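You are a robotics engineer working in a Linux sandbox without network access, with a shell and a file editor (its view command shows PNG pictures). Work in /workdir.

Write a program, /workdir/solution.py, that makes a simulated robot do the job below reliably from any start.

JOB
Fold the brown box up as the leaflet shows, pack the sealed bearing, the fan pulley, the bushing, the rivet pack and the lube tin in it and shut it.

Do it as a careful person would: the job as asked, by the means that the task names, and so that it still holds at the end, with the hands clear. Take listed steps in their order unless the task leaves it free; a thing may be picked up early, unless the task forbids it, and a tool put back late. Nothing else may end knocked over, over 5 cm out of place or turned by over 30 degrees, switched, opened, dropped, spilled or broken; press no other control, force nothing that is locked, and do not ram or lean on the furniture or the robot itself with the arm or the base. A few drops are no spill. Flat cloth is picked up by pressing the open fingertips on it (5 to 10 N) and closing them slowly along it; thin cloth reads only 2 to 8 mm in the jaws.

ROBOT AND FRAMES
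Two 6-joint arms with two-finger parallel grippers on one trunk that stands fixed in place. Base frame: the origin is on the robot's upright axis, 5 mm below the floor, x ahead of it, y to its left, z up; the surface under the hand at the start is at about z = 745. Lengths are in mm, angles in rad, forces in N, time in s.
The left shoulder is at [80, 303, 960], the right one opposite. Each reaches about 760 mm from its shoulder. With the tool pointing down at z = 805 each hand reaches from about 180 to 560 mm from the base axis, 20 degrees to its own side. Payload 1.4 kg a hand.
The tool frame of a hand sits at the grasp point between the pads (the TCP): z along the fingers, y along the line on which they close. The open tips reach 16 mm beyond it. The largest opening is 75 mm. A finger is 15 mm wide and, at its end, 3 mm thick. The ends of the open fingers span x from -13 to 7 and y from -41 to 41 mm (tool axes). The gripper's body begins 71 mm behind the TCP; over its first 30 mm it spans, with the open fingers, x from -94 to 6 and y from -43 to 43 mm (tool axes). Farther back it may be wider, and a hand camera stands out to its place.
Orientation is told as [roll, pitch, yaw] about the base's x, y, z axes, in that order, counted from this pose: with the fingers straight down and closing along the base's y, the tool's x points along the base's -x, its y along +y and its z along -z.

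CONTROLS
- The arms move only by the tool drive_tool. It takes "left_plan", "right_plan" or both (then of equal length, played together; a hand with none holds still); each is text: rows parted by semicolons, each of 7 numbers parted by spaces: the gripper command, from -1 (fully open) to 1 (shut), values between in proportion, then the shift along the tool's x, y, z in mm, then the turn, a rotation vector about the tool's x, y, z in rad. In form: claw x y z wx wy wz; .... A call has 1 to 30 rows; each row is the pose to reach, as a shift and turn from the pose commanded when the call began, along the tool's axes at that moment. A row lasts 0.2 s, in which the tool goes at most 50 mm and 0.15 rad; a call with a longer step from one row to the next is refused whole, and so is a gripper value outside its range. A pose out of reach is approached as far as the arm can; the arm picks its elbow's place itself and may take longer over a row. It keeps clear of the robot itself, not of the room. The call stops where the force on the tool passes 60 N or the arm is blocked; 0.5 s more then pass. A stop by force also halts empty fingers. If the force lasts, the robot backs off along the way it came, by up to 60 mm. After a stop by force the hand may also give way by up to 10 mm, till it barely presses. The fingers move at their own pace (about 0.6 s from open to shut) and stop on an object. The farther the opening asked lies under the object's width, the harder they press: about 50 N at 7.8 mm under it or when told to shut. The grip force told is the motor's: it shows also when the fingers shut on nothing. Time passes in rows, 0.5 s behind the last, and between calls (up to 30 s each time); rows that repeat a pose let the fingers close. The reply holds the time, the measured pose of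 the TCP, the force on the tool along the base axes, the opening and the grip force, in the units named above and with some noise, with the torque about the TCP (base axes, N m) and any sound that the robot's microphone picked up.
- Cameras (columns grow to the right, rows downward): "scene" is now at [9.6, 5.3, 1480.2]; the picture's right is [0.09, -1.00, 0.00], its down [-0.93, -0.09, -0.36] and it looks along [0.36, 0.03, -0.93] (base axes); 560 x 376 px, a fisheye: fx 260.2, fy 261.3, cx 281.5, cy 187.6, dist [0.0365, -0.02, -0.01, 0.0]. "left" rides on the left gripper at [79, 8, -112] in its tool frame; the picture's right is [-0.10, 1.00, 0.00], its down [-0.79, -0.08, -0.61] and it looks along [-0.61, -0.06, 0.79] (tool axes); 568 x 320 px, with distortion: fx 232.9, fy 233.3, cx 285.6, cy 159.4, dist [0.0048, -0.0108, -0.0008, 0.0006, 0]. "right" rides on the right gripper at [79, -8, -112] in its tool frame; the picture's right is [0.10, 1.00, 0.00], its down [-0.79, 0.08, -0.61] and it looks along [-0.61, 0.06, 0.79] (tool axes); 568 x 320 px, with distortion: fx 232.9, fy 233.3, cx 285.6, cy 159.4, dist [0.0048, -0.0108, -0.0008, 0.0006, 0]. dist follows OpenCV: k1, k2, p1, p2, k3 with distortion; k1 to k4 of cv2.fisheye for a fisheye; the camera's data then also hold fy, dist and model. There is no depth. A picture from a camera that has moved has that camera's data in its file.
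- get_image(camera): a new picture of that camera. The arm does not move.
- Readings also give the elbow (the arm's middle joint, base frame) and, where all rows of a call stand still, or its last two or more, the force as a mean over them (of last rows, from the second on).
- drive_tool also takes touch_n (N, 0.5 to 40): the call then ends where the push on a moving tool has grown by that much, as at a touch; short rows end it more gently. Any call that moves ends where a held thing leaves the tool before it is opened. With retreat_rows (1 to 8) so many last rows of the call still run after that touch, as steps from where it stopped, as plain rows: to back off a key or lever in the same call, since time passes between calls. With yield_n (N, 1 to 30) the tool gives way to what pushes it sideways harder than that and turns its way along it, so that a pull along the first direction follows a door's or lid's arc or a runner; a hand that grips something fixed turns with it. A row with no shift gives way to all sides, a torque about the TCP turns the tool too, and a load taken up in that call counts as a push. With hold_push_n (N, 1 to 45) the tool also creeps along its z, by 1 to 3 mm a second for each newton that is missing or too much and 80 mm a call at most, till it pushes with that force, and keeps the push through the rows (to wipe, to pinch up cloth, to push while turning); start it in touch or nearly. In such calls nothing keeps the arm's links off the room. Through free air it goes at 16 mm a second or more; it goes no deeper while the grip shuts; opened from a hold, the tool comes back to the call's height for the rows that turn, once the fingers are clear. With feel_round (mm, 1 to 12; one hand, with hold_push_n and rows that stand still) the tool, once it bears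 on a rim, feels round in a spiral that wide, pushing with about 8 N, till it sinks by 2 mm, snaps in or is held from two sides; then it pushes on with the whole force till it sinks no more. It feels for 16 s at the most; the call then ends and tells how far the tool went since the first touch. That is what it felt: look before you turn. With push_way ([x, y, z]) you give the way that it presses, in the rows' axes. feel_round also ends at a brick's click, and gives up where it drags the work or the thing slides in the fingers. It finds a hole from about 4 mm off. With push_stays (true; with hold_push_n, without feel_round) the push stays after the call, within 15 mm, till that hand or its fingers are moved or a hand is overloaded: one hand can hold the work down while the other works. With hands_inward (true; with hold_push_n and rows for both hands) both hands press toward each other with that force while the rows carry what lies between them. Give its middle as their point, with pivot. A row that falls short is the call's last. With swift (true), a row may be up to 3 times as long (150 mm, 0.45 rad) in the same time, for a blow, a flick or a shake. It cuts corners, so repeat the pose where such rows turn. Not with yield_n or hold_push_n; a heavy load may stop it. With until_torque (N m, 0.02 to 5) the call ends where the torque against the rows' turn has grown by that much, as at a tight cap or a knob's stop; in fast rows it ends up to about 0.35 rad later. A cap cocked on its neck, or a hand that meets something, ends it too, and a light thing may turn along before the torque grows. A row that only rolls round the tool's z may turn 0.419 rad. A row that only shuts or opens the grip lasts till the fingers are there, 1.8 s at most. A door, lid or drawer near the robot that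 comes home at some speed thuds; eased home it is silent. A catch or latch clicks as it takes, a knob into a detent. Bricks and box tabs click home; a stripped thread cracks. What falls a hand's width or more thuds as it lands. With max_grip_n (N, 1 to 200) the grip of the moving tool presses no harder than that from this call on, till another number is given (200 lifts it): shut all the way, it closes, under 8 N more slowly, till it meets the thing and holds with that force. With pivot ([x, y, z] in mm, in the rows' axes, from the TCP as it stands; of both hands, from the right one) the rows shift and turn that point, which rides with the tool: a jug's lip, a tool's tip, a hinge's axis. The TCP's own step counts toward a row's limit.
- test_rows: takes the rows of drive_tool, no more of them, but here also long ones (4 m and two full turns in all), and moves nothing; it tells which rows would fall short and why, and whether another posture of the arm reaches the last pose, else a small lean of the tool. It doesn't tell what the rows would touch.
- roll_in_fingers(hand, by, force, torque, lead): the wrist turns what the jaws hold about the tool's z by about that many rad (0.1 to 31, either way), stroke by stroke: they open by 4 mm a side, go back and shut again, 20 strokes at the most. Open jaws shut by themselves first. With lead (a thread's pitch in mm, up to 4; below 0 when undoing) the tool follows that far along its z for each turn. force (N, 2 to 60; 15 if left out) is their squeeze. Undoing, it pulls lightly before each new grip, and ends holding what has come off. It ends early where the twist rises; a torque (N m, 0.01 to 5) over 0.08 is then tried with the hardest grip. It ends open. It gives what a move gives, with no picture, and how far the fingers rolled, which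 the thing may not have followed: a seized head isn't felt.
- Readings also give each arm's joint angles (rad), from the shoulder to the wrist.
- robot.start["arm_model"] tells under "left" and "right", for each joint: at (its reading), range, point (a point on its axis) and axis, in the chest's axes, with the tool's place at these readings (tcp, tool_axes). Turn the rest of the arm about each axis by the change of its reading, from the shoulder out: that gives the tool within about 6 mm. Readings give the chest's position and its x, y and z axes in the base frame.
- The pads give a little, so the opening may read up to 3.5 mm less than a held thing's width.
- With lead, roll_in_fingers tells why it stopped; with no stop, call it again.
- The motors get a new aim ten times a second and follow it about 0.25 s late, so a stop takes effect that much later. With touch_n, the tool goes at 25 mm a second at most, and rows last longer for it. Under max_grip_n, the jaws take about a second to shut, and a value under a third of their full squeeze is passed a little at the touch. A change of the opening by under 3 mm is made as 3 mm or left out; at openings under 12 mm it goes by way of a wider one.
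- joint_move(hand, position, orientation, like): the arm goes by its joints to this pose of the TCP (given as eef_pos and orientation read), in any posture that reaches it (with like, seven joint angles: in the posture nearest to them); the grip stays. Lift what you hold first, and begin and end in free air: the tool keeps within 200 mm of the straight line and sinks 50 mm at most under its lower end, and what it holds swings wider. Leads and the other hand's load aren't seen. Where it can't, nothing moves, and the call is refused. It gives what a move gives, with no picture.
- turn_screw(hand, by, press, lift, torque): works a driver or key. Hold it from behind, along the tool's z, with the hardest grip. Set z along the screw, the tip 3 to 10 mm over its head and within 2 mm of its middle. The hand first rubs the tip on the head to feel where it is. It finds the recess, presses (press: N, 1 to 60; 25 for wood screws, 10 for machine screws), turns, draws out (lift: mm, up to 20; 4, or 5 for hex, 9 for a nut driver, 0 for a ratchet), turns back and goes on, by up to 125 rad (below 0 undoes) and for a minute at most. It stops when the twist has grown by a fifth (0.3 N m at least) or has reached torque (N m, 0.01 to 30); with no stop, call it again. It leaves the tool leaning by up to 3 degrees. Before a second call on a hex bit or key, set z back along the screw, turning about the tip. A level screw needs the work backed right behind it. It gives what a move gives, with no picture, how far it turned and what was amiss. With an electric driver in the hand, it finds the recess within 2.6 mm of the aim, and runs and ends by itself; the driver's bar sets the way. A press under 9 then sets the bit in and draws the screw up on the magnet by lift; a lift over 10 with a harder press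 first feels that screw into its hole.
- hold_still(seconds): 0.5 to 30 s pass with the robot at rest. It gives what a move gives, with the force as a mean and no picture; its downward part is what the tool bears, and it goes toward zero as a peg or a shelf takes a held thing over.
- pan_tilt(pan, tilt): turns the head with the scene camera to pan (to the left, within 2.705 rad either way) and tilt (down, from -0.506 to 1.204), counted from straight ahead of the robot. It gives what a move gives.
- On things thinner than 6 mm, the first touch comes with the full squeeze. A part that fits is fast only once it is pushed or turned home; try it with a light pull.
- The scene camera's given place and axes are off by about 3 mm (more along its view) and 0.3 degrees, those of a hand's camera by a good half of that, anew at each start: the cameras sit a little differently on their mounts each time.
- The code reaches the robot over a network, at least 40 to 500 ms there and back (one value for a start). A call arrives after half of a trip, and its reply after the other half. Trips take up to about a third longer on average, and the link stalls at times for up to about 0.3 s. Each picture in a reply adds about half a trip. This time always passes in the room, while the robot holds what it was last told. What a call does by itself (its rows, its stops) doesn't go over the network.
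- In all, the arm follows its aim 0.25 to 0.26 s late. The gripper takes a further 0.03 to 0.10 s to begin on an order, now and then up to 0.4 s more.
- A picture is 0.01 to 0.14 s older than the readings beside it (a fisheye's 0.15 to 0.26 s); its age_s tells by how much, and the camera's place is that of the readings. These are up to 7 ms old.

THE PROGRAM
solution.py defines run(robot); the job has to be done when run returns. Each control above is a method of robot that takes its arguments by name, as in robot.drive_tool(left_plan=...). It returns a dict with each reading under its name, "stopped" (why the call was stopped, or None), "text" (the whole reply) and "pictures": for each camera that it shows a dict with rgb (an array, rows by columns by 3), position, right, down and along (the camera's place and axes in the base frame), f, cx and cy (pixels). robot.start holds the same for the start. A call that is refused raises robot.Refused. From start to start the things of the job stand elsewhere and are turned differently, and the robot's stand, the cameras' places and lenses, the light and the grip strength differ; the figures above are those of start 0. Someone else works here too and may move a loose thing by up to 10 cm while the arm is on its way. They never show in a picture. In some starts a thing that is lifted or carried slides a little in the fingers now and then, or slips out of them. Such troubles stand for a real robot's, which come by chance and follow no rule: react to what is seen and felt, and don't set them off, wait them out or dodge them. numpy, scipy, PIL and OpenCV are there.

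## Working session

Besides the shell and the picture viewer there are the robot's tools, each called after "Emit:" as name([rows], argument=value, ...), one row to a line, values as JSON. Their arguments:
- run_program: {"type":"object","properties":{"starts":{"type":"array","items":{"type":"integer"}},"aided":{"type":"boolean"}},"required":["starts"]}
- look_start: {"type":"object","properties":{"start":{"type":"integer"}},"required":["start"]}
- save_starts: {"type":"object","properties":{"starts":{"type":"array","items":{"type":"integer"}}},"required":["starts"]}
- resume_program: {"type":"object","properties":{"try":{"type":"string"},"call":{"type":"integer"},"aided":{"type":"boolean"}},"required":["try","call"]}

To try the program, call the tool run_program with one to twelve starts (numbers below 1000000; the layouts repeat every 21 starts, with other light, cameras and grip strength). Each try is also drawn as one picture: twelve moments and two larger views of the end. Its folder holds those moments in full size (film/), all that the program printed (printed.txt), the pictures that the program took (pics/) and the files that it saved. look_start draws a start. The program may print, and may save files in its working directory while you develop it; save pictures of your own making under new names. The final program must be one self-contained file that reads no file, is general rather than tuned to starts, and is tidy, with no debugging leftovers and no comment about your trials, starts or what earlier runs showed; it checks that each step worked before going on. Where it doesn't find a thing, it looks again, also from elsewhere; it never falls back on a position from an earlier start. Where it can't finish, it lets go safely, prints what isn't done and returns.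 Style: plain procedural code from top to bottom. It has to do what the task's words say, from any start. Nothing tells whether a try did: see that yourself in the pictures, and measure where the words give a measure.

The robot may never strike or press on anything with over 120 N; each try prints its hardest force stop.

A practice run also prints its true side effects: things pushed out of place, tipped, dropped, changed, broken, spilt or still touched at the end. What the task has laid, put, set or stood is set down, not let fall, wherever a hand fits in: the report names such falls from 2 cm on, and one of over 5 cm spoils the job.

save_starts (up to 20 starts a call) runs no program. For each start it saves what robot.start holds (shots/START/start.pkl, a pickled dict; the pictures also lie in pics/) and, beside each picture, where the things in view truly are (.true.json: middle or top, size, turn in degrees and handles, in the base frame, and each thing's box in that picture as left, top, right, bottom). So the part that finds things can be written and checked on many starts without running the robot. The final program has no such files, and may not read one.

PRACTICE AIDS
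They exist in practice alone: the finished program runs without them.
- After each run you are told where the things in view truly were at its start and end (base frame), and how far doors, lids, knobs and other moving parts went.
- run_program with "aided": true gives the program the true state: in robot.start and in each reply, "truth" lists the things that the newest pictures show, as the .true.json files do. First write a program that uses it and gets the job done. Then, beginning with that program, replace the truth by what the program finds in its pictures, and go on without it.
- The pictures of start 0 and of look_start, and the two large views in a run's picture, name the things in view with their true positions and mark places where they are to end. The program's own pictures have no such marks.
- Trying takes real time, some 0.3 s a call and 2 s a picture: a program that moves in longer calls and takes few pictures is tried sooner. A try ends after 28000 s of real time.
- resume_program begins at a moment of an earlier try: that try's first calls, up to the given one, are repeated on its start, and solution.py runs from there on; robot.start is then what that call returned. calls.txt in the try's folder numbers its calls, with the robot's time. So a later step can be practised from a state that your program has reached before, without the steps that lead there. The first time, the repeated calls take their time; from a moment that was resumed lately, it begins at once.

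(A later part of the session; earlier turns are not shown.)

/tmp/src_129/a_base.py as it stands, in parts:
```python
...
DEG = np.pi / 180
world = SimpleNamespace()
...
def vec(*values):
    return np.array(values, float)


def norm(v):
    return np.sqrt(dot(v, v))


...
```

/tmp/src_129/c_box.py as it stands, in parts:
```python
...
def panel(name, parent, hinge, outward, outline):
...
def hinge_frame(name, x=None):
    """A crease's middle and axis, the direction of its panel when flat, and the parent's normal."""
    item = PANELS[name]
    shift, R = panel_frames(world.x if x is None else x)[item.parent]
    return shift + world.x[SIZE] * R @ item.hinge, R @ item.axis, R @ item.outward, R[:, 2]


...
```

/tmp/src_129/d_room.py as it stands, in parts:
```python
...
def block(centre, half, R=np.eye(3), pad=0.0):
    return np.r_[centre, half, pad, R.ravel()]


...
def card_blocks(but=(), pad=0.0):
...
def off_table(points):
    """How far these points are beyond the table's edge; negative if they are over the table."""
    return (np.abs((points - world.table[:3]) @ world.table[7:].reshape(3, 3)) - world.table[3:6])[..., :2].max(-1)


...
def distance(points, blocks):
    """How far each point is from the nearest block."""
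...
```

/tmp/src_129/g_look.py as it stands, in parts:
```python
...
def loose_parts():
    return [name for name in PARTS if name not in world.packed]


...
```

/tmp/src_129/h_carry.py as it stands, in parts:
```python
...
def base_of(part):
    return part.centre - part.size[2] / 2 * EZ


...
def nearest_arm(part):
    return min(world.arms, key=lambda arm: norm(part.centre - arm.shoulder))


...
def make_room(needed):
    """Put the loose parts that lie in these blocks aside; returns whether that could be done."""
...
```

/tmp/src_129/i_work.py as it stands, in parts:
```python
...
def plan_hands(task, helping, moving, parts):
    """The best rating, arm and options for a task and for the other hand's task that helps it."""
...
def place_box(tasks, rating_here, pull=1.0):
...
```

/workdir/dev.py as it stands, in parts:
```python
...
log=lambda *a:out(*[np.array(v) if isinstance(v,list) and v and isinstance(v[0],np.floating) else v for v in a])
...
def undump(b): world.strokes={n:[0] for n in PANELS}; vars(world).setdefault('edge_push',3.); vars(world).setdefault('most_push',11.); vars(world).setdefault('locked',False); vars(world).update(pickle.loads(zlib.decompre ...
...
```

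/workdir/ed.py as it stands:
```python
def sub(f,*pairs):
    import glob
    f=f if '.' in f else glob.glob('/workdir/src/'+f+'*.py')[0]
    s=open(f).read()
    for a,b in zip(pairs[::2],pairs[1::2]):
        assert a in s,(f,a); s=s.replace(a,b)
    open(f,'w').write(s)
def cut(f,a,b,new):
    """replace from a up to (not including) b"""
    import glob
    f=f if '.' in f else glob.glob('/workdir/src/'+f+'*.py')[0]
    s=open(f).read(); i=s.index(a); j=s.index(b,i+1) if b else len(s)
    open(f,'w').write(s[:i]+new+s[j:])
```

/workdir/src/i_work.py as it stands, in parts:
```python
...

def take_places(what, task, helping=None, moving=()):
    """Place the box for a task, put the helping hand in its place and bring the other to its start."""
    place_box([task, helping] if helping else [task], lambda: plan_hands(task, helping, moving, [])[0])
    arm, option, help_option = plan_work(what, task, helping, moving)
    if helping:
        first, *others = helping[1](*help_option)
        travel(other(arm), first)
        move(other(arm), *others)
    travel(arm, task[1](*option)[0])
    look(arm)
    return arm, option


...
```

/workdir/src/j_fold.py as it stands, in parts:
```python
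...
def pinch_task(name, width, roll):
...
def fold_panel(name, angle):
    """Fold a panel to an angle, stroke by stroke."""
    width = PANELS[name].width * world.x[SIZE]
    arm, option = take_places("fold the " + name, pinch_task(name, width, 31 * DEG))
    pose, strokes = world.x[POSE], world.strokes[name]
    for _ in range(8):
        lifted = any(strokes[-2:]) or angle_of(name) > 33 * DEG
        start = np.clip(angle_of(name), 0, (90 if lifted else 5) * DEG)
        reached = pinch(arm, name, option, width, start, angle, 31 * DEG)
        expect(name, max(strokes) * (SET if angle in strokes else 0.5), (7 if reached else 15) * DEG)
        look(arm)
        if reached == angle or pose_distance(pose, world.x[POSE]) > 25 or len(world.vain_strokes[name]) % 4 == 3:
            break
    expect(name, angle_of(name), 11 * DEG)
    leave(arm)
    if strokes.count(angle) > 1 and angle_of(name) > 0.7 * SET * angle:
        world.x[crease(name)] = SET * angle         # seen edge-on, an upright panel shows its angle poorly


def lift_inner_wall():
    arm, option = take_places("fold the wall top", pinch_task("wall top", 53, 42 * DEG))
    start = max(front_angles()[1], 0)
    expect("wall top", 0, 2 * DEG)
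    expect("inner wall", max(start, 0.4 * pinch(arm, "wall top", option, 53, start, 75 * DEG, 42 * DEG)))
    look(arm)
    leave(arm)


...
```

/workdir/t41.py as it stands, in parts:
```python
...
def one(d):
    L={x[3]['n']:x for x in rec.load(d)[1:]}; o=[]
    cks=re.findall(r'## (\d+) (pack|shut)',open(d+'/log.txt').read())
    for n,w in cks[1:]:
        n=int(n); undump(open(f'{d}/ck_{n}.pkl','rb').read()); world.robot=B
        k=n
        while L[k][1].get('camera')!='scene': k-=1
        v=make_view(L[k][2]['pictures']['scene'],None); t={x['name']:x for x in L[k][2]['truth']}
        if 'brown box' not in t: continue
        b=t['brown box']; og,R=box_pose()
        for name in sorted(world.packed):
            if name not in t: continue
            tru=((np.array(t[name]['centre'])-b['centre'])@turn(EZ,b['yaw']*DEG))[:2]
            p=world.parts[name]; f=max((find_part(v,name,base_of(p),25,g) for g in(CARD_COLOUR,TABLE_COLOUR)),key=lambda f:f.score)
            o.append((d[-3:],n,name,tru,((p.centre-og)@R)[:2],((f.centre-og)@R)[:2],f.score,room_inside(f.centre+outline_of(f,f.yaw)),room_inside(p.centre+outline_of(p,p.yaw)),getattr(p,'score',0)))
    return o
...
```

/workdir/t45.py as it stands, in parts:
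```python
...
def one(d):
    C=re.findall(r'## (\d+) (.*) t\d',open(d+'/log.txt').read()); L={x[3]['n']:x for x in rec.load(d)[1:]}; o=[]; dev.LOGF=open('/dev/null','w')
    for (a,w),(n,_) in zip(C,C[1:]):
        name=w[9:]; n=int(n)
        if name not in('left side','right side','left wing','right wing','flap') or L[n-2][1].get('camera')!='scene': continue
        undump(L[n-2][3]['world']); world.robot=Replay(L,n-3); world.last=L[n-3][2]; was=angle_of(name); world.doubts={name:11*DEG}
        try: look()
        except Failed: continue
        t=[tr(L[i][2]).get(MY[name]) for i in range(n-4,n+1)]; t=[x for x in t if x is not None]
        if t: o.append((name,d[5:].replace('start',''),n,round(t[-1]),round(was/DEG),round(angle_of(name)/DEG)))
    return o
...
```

Emit:
run_program(starts=[264,265,266,267,268,269,270,271,272,273,274,275])

```text
start 264: the simulator could not run this start; take another

start 265: the simulator could not run this start; take another

start 266: the simulator could not run this start; take another

start 267: the simulator could not run this start; take another

start 268: the simulator could not run this start; take another

start 269: the simulator could not run this start; take another

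start 270: the simulator could not run this start; take another

start 271: the simulator could not run this start; take another

start 272: the simulator could not run this start; take another

start 273: the simulator could not run this start; take another

start 274: the program ran to its end; ended at 1110 s after 458 calls; force stops 0; side effects: kit grease on the floor; picture: runs/129_start274/film.png
truly, at the start (base frame, mm): brown box middle [468.0, -57.0, 733.0], turned 175.0 degrees; sealed bearing middle [652.0, -416.0, 740.0], turned 12.0 degrees; brown box inside top [468.0, -58.0, 735.0], turned 175.0 degrees; fan pulley middle [220.0, -195.0, 743.0], turned -76.0 degrees; bushing middle [302.0, -420.0, 740.0], turned 161.0 degrees; rivet pack middle [491.0, 331.0, 743.0], turned -155.0 degrees; lube tin middle [322.0, 203.0, 742.0], turned -17.0 degrees; brown box right back ear middle [334.0, -161.0, 733.0], turned to 0.0 degrees (shut 90.0, open 0.0); brown box right lid wing middle [334.0, -276.0, 733.0], turned to 0.0 degrees (shut 90.0, open 0.0); brown box right side middle [343.0, -46.0, 733.0], turned to 0.0 degrees (shut 90.0, open 0.0); brown box right front ear middle [353.0, 71.0, 733.0], turned to -0.0 degrees (shut 90.0, open 0.0); brown box back wall middle [459.0, -172.0, 733.0], turned to -0.0 degrees (shut 90.0, open 0.0); brown box lid middle [450.0, -282.0, 733.0], turned to 0.0 degrees (shut 90.0, open 0.0); brown box front wall middle [478.0, 59.0, 733.0], turned to -0.0 degrees (shut 90.0, open 0.0); brown box wall top middle [480.0, 86.0, 733.0], turned to -0.0 degrees (shut 90.0, open 0.0); brown box inner wall middle [482.0, 113.0, 733.0], turned to 0.0 degrees (shut 90.0, open 0.0)
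truly, at the end (base frame, mm): brown box middle [347.0, 101.0, 734.0], turned -173.0 degrees; sealed bearing middle [652.0, -416.0, 740.0], turned 12.0 degrees; brown box inside top [347.0, 100.0, 735.0], turned -173.0 degrees; fan pulley middle [217.0, -196.0, 743.0], turned -80.0 degrees; bushing middle [302.0, -420.0, 740.0], turned 161.0 degrees; rivet pack middle [546.0, 394.0, 743.0], turned 179.0 degrees; brown box right front ear middle [225.0, 205.0, 757.0], turned to -8.0 degrees (shut 90.0, open 0.0); brown box inner wall middle [327.0, 270.0, 734.0], turned to -0.0 degrees (shut 90.0, open 0.0); brown box wall top middle [330.0, 244.0, 734.0], turned to -0.0 degrees (shut 90.0, open 0.0); brown box front wall middle [333.0, 216.0, 734.0], turned to 0.3 degrees (shut 90.0, open 0.0); brown box right lid wing middle [259.0, -140.0, 734.0], turned to 0.0 degrees (shut 90.0, open 0.0); brown box lid flap middle [386.0, -229.0, 734.0], turned to 0.0 degrees (shut 90.0, open 0.0); brown box right side middle [243.0, 89.0, 757.0], turned to 82.6 degrees (shut 90.0, open 0.0); brown box left front ear middle [412.0, 202.0, 762.0], turned to 82.1 degrees (shut 90.0, open 0.0); brown box lid middle [374.0, -123.0, 733.0], turned to 0.0 degrees (shut 90.0, open 0.0); brown box right back ear middle [253.0, -25.0, 757.0], turned to -8.0 degrees (shut 90.0, open 0.0)
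truly, parts that move: brown box right back ear turns from 90 (shut) to 0 (open) degrees: 0 at the start, -22.9 to 0.1 on the way, -8 at the end; brown box right lid wing turns from 90 (shut) to 0 (open) degrees: 0 at the start, 0 to 0 on the way, 0 at the end; brown box right side turns from 90 (shut) to 0 (open) degrees: 0 at the start, 0 to 144.3 on the way, 82.6 at the end; brown box right front ear turns from 90 (shut) to 0 (open) degrees: -0 at the start, -22.9 to 0.1 on the way, -8 at the end; brown box back wall turns from 90 (shut) to 0 (open) degrees: -0 at the start, -1.2 to 0.4 on the way, -0 at the end; brown box lid turns from 90 (shut) to 0 (open) degrees: 0 at the start, -0.2 to 0.9 on the way, 0 at the end; brown box front wall turns from 90 (shut) to 0 (open) degrees: -0 at the start, -0 to 0.4 on the way, 0.3 at the end; brown box wall top turns from 90 (shut) to 0 (open) degrees: -0 at the start, -0 to -0 on the way, -0 at the end
fold the left side: the jaws did not get the lube tin
fold the right front ear: the lube tin is not where it was seen
Stopped, not found: lube tin. Not done: folding the sides and ears, folding the front wall, folding the back wall and lid, packing the parts, shutting the box.

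start 275: the simulator could not run this start; take another
```

```bash
cd /workdir; free -m; nproc; uptime; ps aux --sort=-%cpu | head -5 | cut -c1-160; ls -d runs/129*; ls runs/129_start274 runs/129_start274/film; ls runs/129_start274/pics | grep scene.png | tr '\n' ' '; for d in runs/129*; do echo $d $(ls $d | wc -l) $(tail -1 $d/calls.txt 2>/dev/null); done; cat mont.py; grep -E "^##|park|slide|TROUBLE|@" runs/127_start253/log.txt | head -40 | cut -c1-130
```

```text
               total        used        free      shared  buff/cache   available
Mem:            3983         371        3265          13         589        3612
Swap:              0           0           0
2
 20:52:46 up  1:07,  0 users,  load average: 3.75, 4.13, 3.33
USER       PID %CPU %MEM    VSZ   RSS TTY      STAT START   TIME COMMAND
root         1  0.6  0.3  64828 12692 ?        S<Ll 19:45   0:27 /process_api --firecracker-init --addr 0.0.0.0:2024 --max-ws-buffer-size 32768 --block-local-co
root       406  0.5  0.0      0     0 ?        I    19:45   0:20 [kdamond.0]
root      3734  0.0  0.0      0     0 ?        I    20:37   0:00 [kworker/1:2-cgroup_pidlist_destroy]
runs/129_start264
runs/129_start265
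runs/129_start266
runs/129_start267
runs/129_start268
runs/129_start269
runs/129_start270
runs/129_start271
runs/129_start272
runs/129_start273
runs/129_start274
runs/129_start275
runs/129_start274:
calls.txt
film
film.png
pics
printed.txt
solution.py

runs/129_start274/film:
00_0s.png
01_76s.png
02_198s.png
03_352s.png
04_508s.png
05_622s.png
06_705s.png
07_874s.png
08_888s.png
09_993s.png
10_1015s.png
11_1110s.png
000_scene.png 008_scene.png 012_scene.png 014_scene.png 059_scene.png 062_scene.png 066_scene.png 070_scene.png 103_scene.png 121_scene.png 141_scene.png 144_scene.png 148_scene.png 156_scene.png 164_scene.png 172_scene.png 184_scene.png 187_scene.png 222_scene.png 226_scene.png 234_scene.png 238_scene.png 255_scene.png 277_scene.png 280_scene.png 284_scene.png 302_scene.png 310_scene.png 318_scene.png 321_scene.png 325_scene.png 335_scene.png 338_scene.png 344_scene.png 353_scene.png 358_scene.png 367_scene.png 370_scene.png 372_scene.png 375_scene.png 408_scene.png 409_scene.png 412_scene.png 414_scene.png 417_scene.png 450_scene.png 451_scene.png 454_scene.png 456_scene.png 459_scene.png 492_scene.png runs/129_start264 3
runs/129_start265 3
runs/129_start266 3
runs/129_start267 3
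runs/129_start268 3
runs/129_start269 3
runs/129_start270 3
runs/129_start271 3
runs/129_start272 3
runs/129_start273 3
runs/129_start274 6 458 1109.4 s get_image
runs/129_start275 3
import sys,cv2,glob,numpy as np
d=sys.argv[1]
if not d.startswith('runs'): d=sorted(glob.glob(f'runs/{d}*'))[-1]
sel=sys.argv[2:]; fs=sorted(glob.glob(d+'/pics/*.png'),key=lambda f:int(f.split('/')[-1].split('_')[0]))
if sel and ':' in sel[0]:
    a=[int(v) if v else None for v in sel[0].split(':')]
    fs=[f for f in fs if len(sel)<2 or sel[1] in f.split('/')[-1]][slice(*a)]
elif sel: fs=[f for f in fs if str(int(f.split('/')[-1].split('_')[0])) in sel]
ims=[]
for f in fs:
    im=cv2.imread(f)
    im=cv2.resize(im[70:250,120:440],(568,320),interpolation=cv2.INTER_CUBIC) if 'scene' in f else im[::-1,::-1].copy()
    cv2.putText(im,f.split('/')[-1][:-4],(4,16),0,.5,(0,255,255),1); ims.append(im)
n=3 if len(ims)>4 else 2
while len(ims)%n: ims.append(ims[0]*0)
cv2.imwrite('v/a.png',np.vstack([np.hstack(ims[i:i+n]) for i in range(0,len(ims),n)]))
## 53 fold the right side t127
L56 0.95 @463,-50,175
## 128 fold the left side t278
slide [385. 80. 193.]
park lube tin l [315.3 207.5 734.2 0. 0.3] [375. 425. 734.2 1.6 0.3]
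choose slide the box l ['right side',1.0,0.0,0.0,-1.0,0.2] 0.99
L155 0.96 @386,75,192
L187 0.91 Ls30 @374,71,193
## 217 fold the left front ear t472
## 236 fold the right front ear t525
slide [410. 120. 183.]
park rivet pack l [485. 335.5 734.2 2. 0.6] [600. 400. 734.2 1.6 0.6]
choose slide the box l ['right side',1.0,0.0,0.0,-1.0,0.2] 0.99
L254 0.95 @369,71,194
L263 0.94 @412,114,183
## 282 fold the left back ear t642
## 300 fold the left back ear t693
## 318 fold the right back ear t742
## 336 fold the right back ear t793
## 354 fold the front wall t845
L376 0.95 I9 @413,103,183
## 380 fold the front wall t893
L407 0.95 I24 @413,82,184
## 411 fold the front wall t947
## 436 lock the inner wall t1004
## 464 fold the left wing t1077
## 525 fold the right wing t1201
L573 0.94 Rw97 @413,86,184
## 577 raise the back wall t1310
## 577 fold the flap t1310
## 654 raise the back wall t1466
L659 0.88 @415,80,183
slide [425. 100. 203.]
choose slide the box l ['right side',1.0,0.0,0.0,-1.0,0.2] 0.99
L673 0.90 @414,86,184
L682 0.94 @426,98,203
## 682 pack the bushing t1573
## 706 pack the sealed bearing t1622
## 735 pack the rivet pack t1692
TROUBLE the rivet pack is not where it was seen
```

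View /workdir/runs/129_start274/film.png

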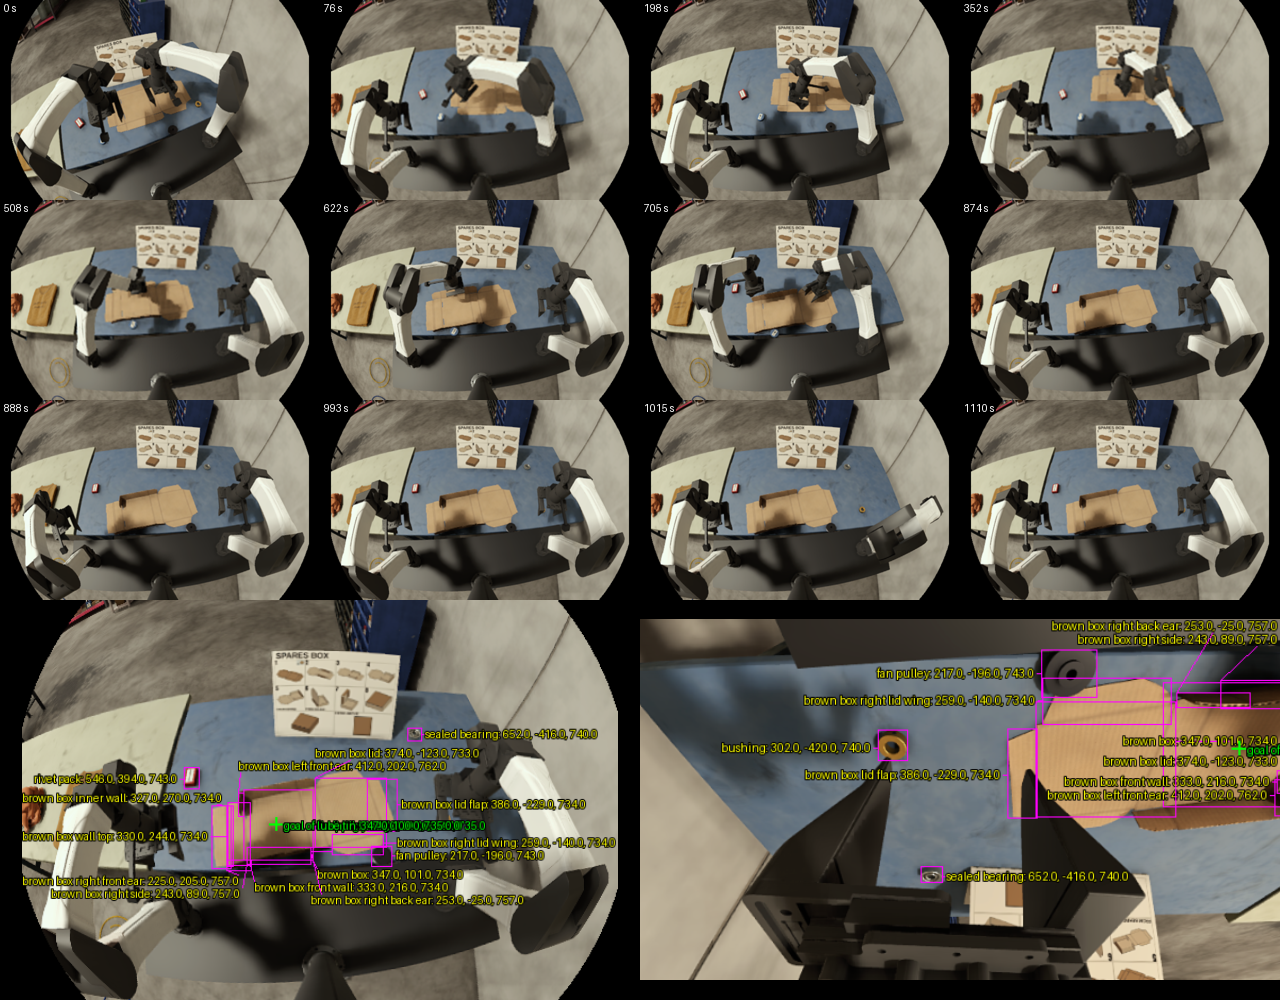

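```bash
cd /workdir && ls -la --time-style=full-iso runs/129_start264 runs/129_start275 runs/129_start274 | cut -c24-120; cat runs/129_start26*/printed.txt 2>/dev/null | head; dmesg 2>/dev/null | tail -5; ./py mont.py 129_start274 222 226 234 238 255 277 280 310 325 338 353 358; sed -n '195,275p' runs/129_start274/calls.txt | awk '{printf "%s:%d%s ", $1,$2,substr($4,1,1)}'; ls runs/129_start274/pics | grep png | awk -F_ '$1>=220 && $1<285' | tr '\n' ' '
```

```text
ent   4096 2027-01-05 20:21:52.022279731 +0000 .
ent  12288 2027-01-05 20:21:51.682279718 +0000 ..
ent  36864 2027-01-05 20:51:45.212925460 +0000 .link
ent  20480 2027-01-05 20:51:31.924639222 +0000 pics
ent    204 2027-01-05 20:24:55.646286442 +0000 printed.txt
ent 132443 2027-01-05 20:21:51.685119293 +0000 solution.py



ent    4096 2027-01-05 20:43:39.358327513 +0000 .
ent   12288 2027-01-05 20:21:51.682279718 +0000 ..
ent   10270 1970-01-01 00:00:00.000000000 +0000 calls.txt
ent    4096 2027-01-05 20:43:37.654327450 +0000 film
ent 1515785 1970-01-01 00:00:00.000000000 +0000 film.png
ent   12288 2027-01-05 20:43:07.132754050 +0000 pics
ent     278 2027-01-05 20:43:09.582326424 +0000 printed.txt
ent  132443 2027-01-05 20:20:34.461446016 +0000 solution.py



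ent   4096 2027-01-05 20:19:20.722274201 +0000 .
ent  12288 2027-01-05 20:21:51.682279718 +0000 ..
ent  36864 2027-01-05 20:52:11.892700330 +0000 .link
ent  20480 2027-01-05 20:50:50.336112821 +0000 pics
ent     43 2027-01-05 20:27:56.242293043 +0000 printed.txt
ent 132443 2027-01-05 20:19:20.402025060 +0000 solution.py
fold the left side: a move was cut short: stopped in row 10 (right hand): the force on the tool passed its limit at 60 N (the readings are from after the stop); the commanded pose is now the measured one
fold the left side: a move was cut short: stopped in row 30 (right hand): the force on the tool passed its limit at 60 N (the readings are from after the stop); the commanded pose is now the measured one
fold the left side: a move was cut short: stopped in row 6 (right hand): the force on the tool passed its limit at 60 N (the readings are from after the stop); the commanded pose is now the measured one
195:433g 196:433g 197:447d 198:447g 199:448g 200:450d 201:453d 202:459d 203:461d 204:463d 205:467d 206:468g 207:468g 208:469g 209:479d 210:479g 211:480g 212:483d 213:485d 214:487d 215:488d 216:489d 217:491d 218:493d 219:495d 220:496d 221:497d 222:504d 223:507d 224:510d 225:511d 226:512g 227:512g 228:516d 229:519d 230:520d 231:523d 232:526d 233:527d 234:528d 235:529d 236:530d 237:531d 238:532d 239:534d 240:535d 241:537d 242:539d 243:546d 244:550d 245:553d 246:554d 247:555g 248:555g 249:560d 250:560g 251:561g 252:561g 253:572d 254:572g 255:572g 256:575d 257:578d 258:579d 259:580d 260:581d 261:582d 262:583d 263:585d 264:586d 265:588d 266:590d 267:597d 268:601d 269:604d 270:605d 271:606g 272:606g 273:609d 274:612d 275:614d 222_scene.png 223_left.png 224_right.png 226_scene.png 227_right.png 234_scene.png 235_left.png 236_right.png 238_scene.png 239_left.png 255_scene.png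 256_left.png 277_scene.png 278_left.png 280_scene.png 281_left.png 282_right.png 284_scene.png 
```

View /workdir/v/a.png

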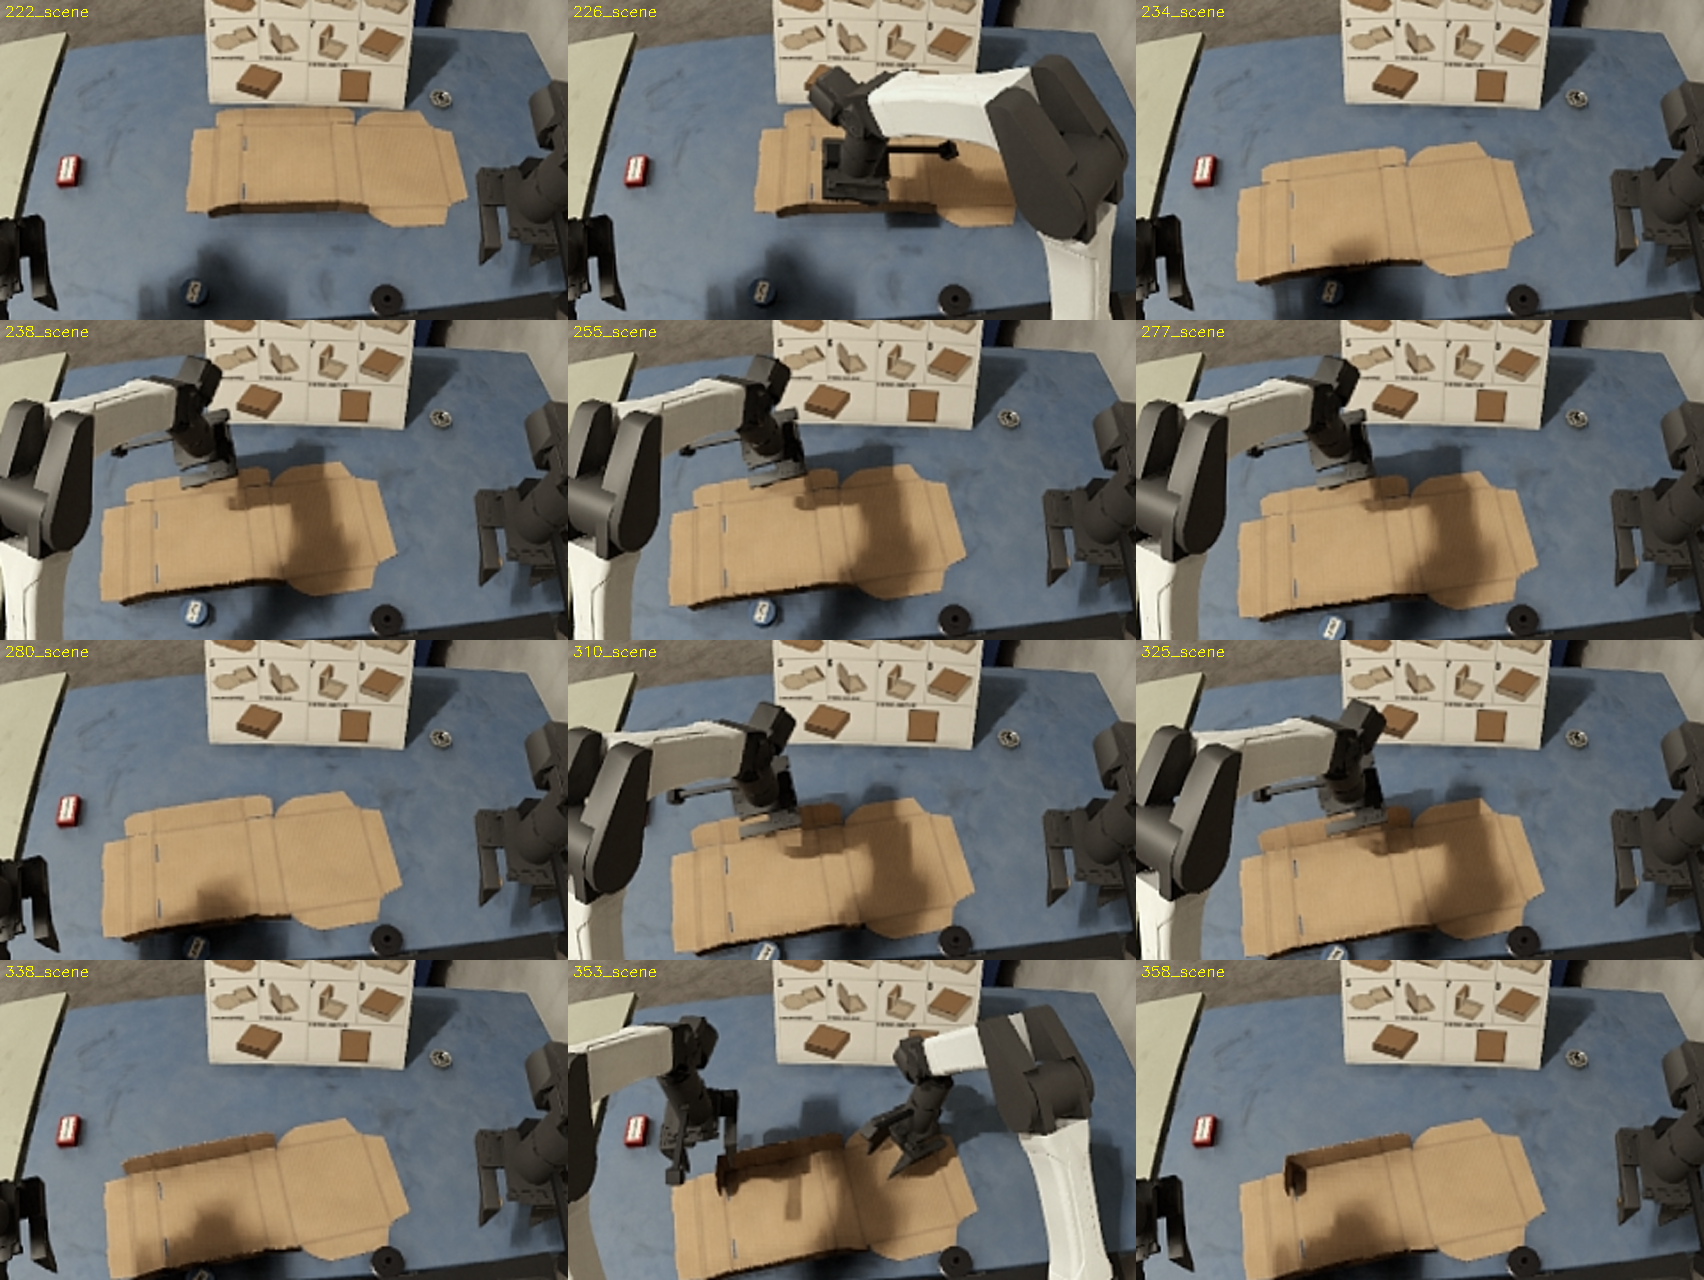

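```bash
cd /workdir && for d in runs/129*; do echo "$d: $(cut -c1-125 $d/printed.txt | tr '\n' '|')"; done; ./py - <<'EOF'
import cv2,glob,numpy as np
ims=[]
for d in sorted(glob.glob('runs/129*')):
    f=sorted(glob.glob(d+'/pics/*scene.png'),key=lambda f:int(f.split('/')[-1].split('_')[0]))[-1]
    im=cv2.resize(cv2.imread(f)[80:290,110:450],(476,294),interpolation=cv2.INTER_CUBIC); cv2.putText(im,d[-3:]+' '+f.split('/')[-1][:-4],(4,16),0,.5,(0,255,255),1); ims.append(im)
cv2.imwrite('v/a.png',np.vstack([np.hstack(ims[i:i+4]) for i in range(0,12,4)]))
from ed import *
sub('i_work','''def take_places(what, task, helping=None, moving=()):
    """Place the box for a task, put the helping hand in its place and bring the other to its start."""
    place_box([task, helping] if helping else [task], lambda: plan_hands(task, helping, moving, [])[0])
''','''def parts_at_risk(stroked):
    """The parts that the box may push off the table or out of reach, as it creeps under the strokes on a panel."""
    names = set()
    for name in loose_parts() if stroked else ():
        part, way = world.parts[name], -hinge_frame(stroked)[2]
        *behind, now, pushed = base_of(part) + np.outer((-50, -25, 0, 60), way)
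        far_now, far_then = (norm((point - nearest_arm(part).shoulder)[:2]) for point in (now, pushed))
        if distance(vec(*behind), card_blocks()).min() < part.size[0] / 2 \\
                and (off_table(pushed) > max(off_table(now), -30) or far_then > max(far_now, 700)):
            names.add(name)
    return names


def take_places(what, task, helping=None, moving=(), stroked=None):
    """Place the box for a task, put the helping hand in its place and bring the other to its start."""
    def rating_here():
        return 0 if parts_at_risk(stroked) & world.unmovable else plan_hands(task, helping, moving, [])[0]

    for _ in range(2):
        place_box([task, helping] if helping else [task], rating_here)
        if make_room([block(world.parts[name].centre, (0, 0, 0), pad=10) for name in parts_at_risk(stroked)]):
            break
''')
sub('j_fold','pinch_task(name, width, 31 * DEG))','pinch_task(name, width, 31 * DEG), stroked=name)','pinch_task("wall top", 53, 42 * DEG))','pinch_task("wall top", 53, 42 * DEG), stroked="wall top")')
EOF
cat > t47.py <<'EOF'
import dev,re,sys
from dev import *
dev.LOGF=open('/dev/null','w'); N=0
for d in sorted(glob.glob('runs/12[5-7]*')):
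    C=re.findall(r'## (\d+) (.*) t\d',open(d+'/log.txt').read())
    for (a,w),(b,_) in zip(C,C[1:]):
        name=w[9:].replace('front wall','wall top')
        if name not in('left side','right side','left wing','right wing','flap','wall top'): continue
        R=[]; N+=1
        for n in a,b:
            undump(open(f'{d}/ck_{n}.pkl','rb').read())
            R.append([(k,world.parts[k].centre[:2].round().tolist(),round(off_table(world.parts[k].centre))) for k in parts_at_risk(name)])
        if R[0] or R[1]: print(d[5:],a,name,R)
print(N)
EOF
./py t47.py
```

```text
runs/129_start264: fold the left side: a move was cut short: stopped in row 10 (right hand): the force on the tool passed its limit at 60 N (the|
runs/129_start265: 
runs/129_start266: fold the left side: a move was cut short: stopped in row 30 (right hand): the force on the tool passed its limit at 60 N (the|
runs/129_start267: 
runs/129_start268: 
runs/129_start269: fold the left side: a move was cut short: stopped in row 6 (right hand): the force on the tool passed its limit at 60 N (the |
runs/129_start270: 
runs/129_start271: 
runs/129_start272: 
runs/129_start273: 
runs/129_start274: fold the left side: the jaws did not get the lube tin|fold the right front ear: the lube tin is not where it was seen|Stopped, not found: lube tin. Not done: folding the sides and ears, folding the front wall, folding the back wall and lid, pa|
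runs/129_start275: fold the right side: the bushing has moved|
125_start213 50 left side [[], [('rivet pack', [696.0, 183.0], -272)]]
125_start213 102 left side [[('rivet pack', [696.0, 183.0], -272)], [('rivet pack', [696.0, 183.0], -272)]]
125_start213 135 left side [[('rivet pack', [696.0, 183.0], -272)], [('rivet pack', [696.0, 183.0], -272)]]
125_start213 171 left side [[('rivet pack', [696.0, 183.0], -272)], [('rivet pack', [696.0, 183.0], -272)]]
125_start213 193 left side [[('rivet pack', [696.0, 183.0], -272)], [('rivet pack', [696.0, 183.0], -272)]]
125_start213 215 left side [[('rivet pack', [696.0, 183.0], -272)], [('rivet pack', [696.0, 183.0], -272)]]
125_start213 234 left side [[('rivet pack', [696.0, 183.0], -272)], [('rivet pack', [696.0, 183.0], -272)]]
125_start213 253 left side [[('rivet pack', [696.0, 183.0], -272)], [('rivet pack', [696.0, 183.0], -272)]]
125_start213 275 left side [[('rivet pack', [696.0, 183.0], -272)], [('rivet pack', [696.0, 183.0], -272)]]
125_start213 297 left side [[('rivet pack', [696.0, 183.0], -272)], [('rivet pack', [696.0, 183.0], -272)]]
125_start213 316 left side [[('rivet pack', [696.0, 183.0], -272)], [('rivet pack', [696.0, 183.0], -272)]]
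125_start213 335 left side [[('rivet pack', [696.0, 183.0], -272)], [('rivet pack', [696.0, 183.0], -272)]]
125_start213 354 left side [[('rivet pack', [696.0, 183.0], -272)], [('rivet pack', [696.0, 183.0], -272)]]
125_start213 373 left side [[('rivet pack', [696.0, 183.0], -272)], [('rivet pack', [696.0, 183.0], -272)]]
125_start213 392 left side [[('rivet pack', [696.0, 183.0], -272)], [('rivet pack', [696.0, 183.0], -272)]]
125_start213 411 left side [[('rivet pack', [696.0, 183.0], -272)], [('rivet pack', [696.0, 183.0], -272)]]
125_start220 159 left side [[('rivet pack', [706.0, -102.0], -251)], [('rivet pack', [706.0, -102.0], -251)]]
125_start220 482 left wing [[], [('rivet pack', [706.0, -102.0], -251)]]
125_start222 47 left side [[('rivet pack', [707.0, 291.0], -312)], [('rivet pack', [707.0, 291.0], -312)]]
126_start232 119 left side [[], [('fan pulley', [225.0, -194.0], -12)]]
126_start232 420 left wing [[], [('fan pulley', [225.0, -194.0], -12)]]
126_start235 137 left side [[], [('rivet pack', [429.0, 171.0], -62)]]
126_start241 223 left side [[('rivet pack', [696.0, -94.0], -254)], [('rivet pack', [720.0, -98.0], -243)]]
126_start241 301 left side [[('rivet pack', [720.0, -98.0], -243)], []]
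126_start241 520 wall top [[], [('rivet pack', [728.0, -96.0], -235)]]
126_start241 543 wall top [[('rivet pack', [728.0, -96.0], -235)], [('rivet pack', [744.0, -84.0], -217)]]
126_start241 566 wall top [[('rivet pack', [744.0, -84.0], -217)], [('rivet pack', [785.0, -86.0], -193)]]
126_start241 593 wall top [[('rivet pack', [785.0, -86.0], -193)], []]
126_start248 121 left side [[], [('lube tin', [658.0, 33.0], -325)]]
127_start262 131 left side [[('rivet pack', [707.0, -96.0], -254)], [('rivet pack', [710.0, -96.0], -252)]]
127_start262 198 left side [[('rivet pack', [710.0, -96.0], -252)], []]
127_start262 421 wall top [[], [('rivet pack', [719.0, -96.0], -247)]]
127_start262 446 wall top [[('rivet pack', [719.0, -96.0], -247)], [('rivet pack', [719.0, -99.0], -248)]]
127_start262 498 left wing [[('rivet pack', [719.0, -99.0], -248)], []]
314
```

View /workdir/v/a.png

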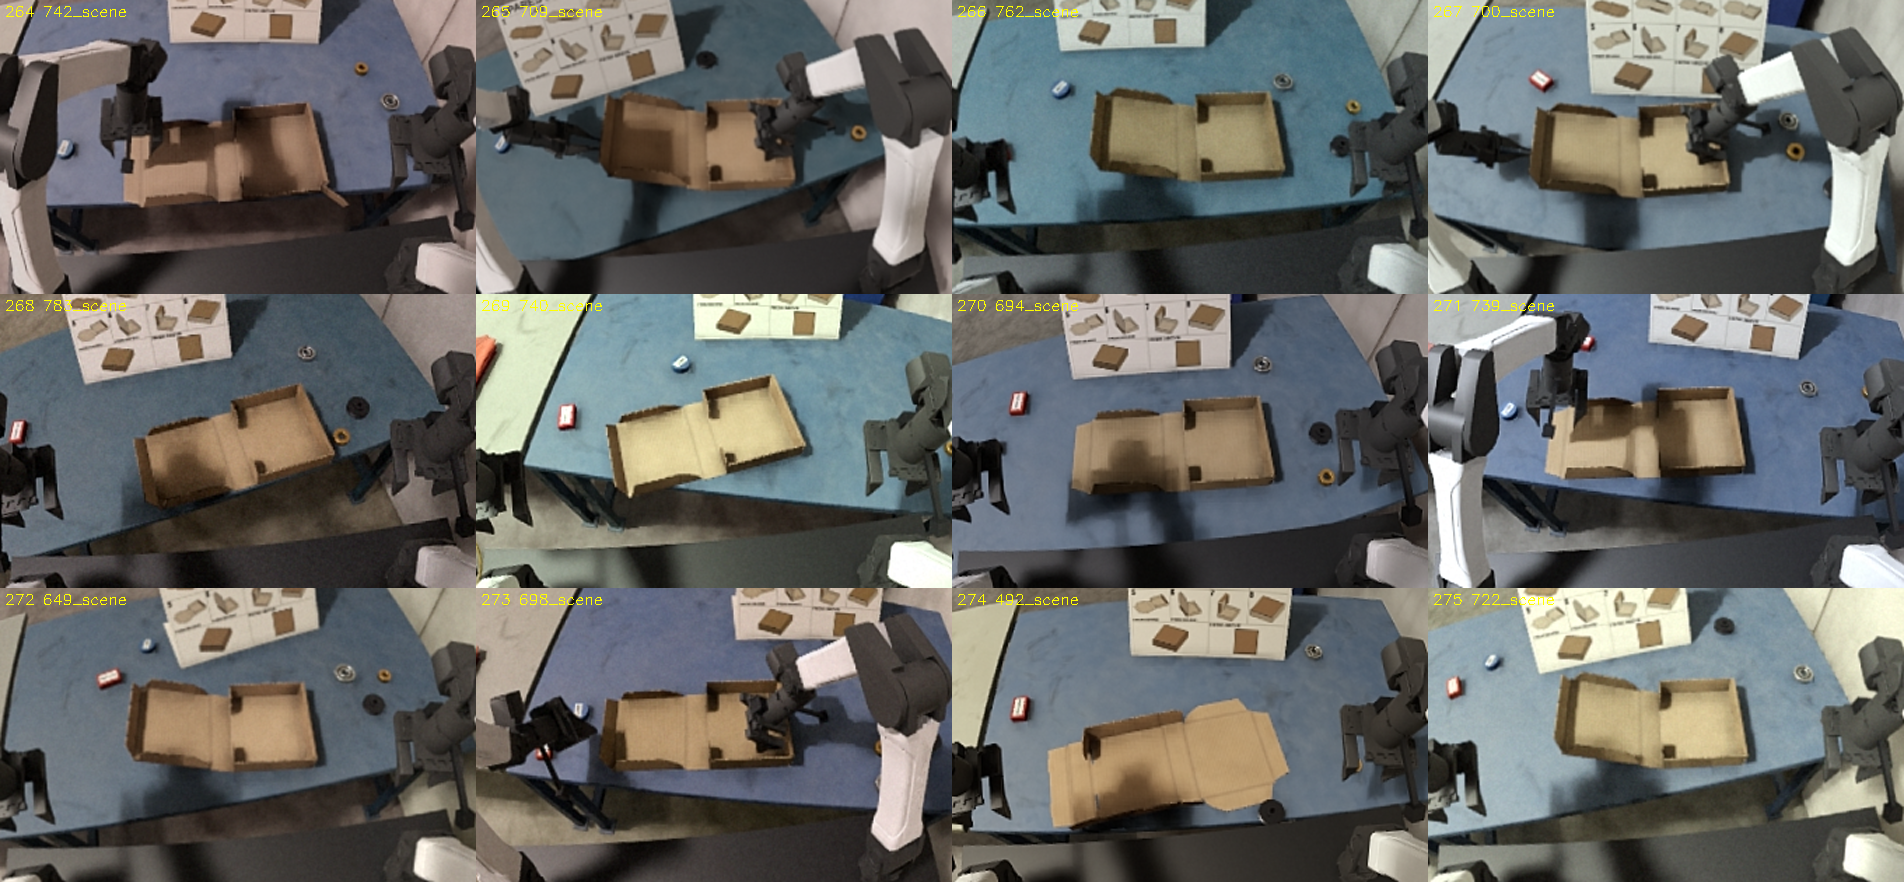

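```bash
cd /workdir && ./py - <<'EOF'
import cv2,glob,numpy as np
fs=sorted(glob.glob('runs/129_start264/pics/*scene.png'),key=lambda f:int(f.split('/')[-1].split('_')[0]))
fs=[f for f in fs if 225<int(f.split('/')[-1].split('_')[0])<580]; ims=[]
for f in fs:
    im=cv2.resize(cv2.imread(f)[130:250,255:400],(246,204),interpolation=cv2.INTER_CUBIC); cv2.putText(im,f.split('/')[-1][:3],(4,16),0,.5,(0,255,255),1); ims.append(im)
while len(ims)%8: ims.append(ims[0]*0)
cv2.imwrite('v/a.png',np.vstack([np.hstack(ims[i:i+8]) for i in range(0,len(ims),8)])); print(len(ims))
EOF
```

```text
48
```

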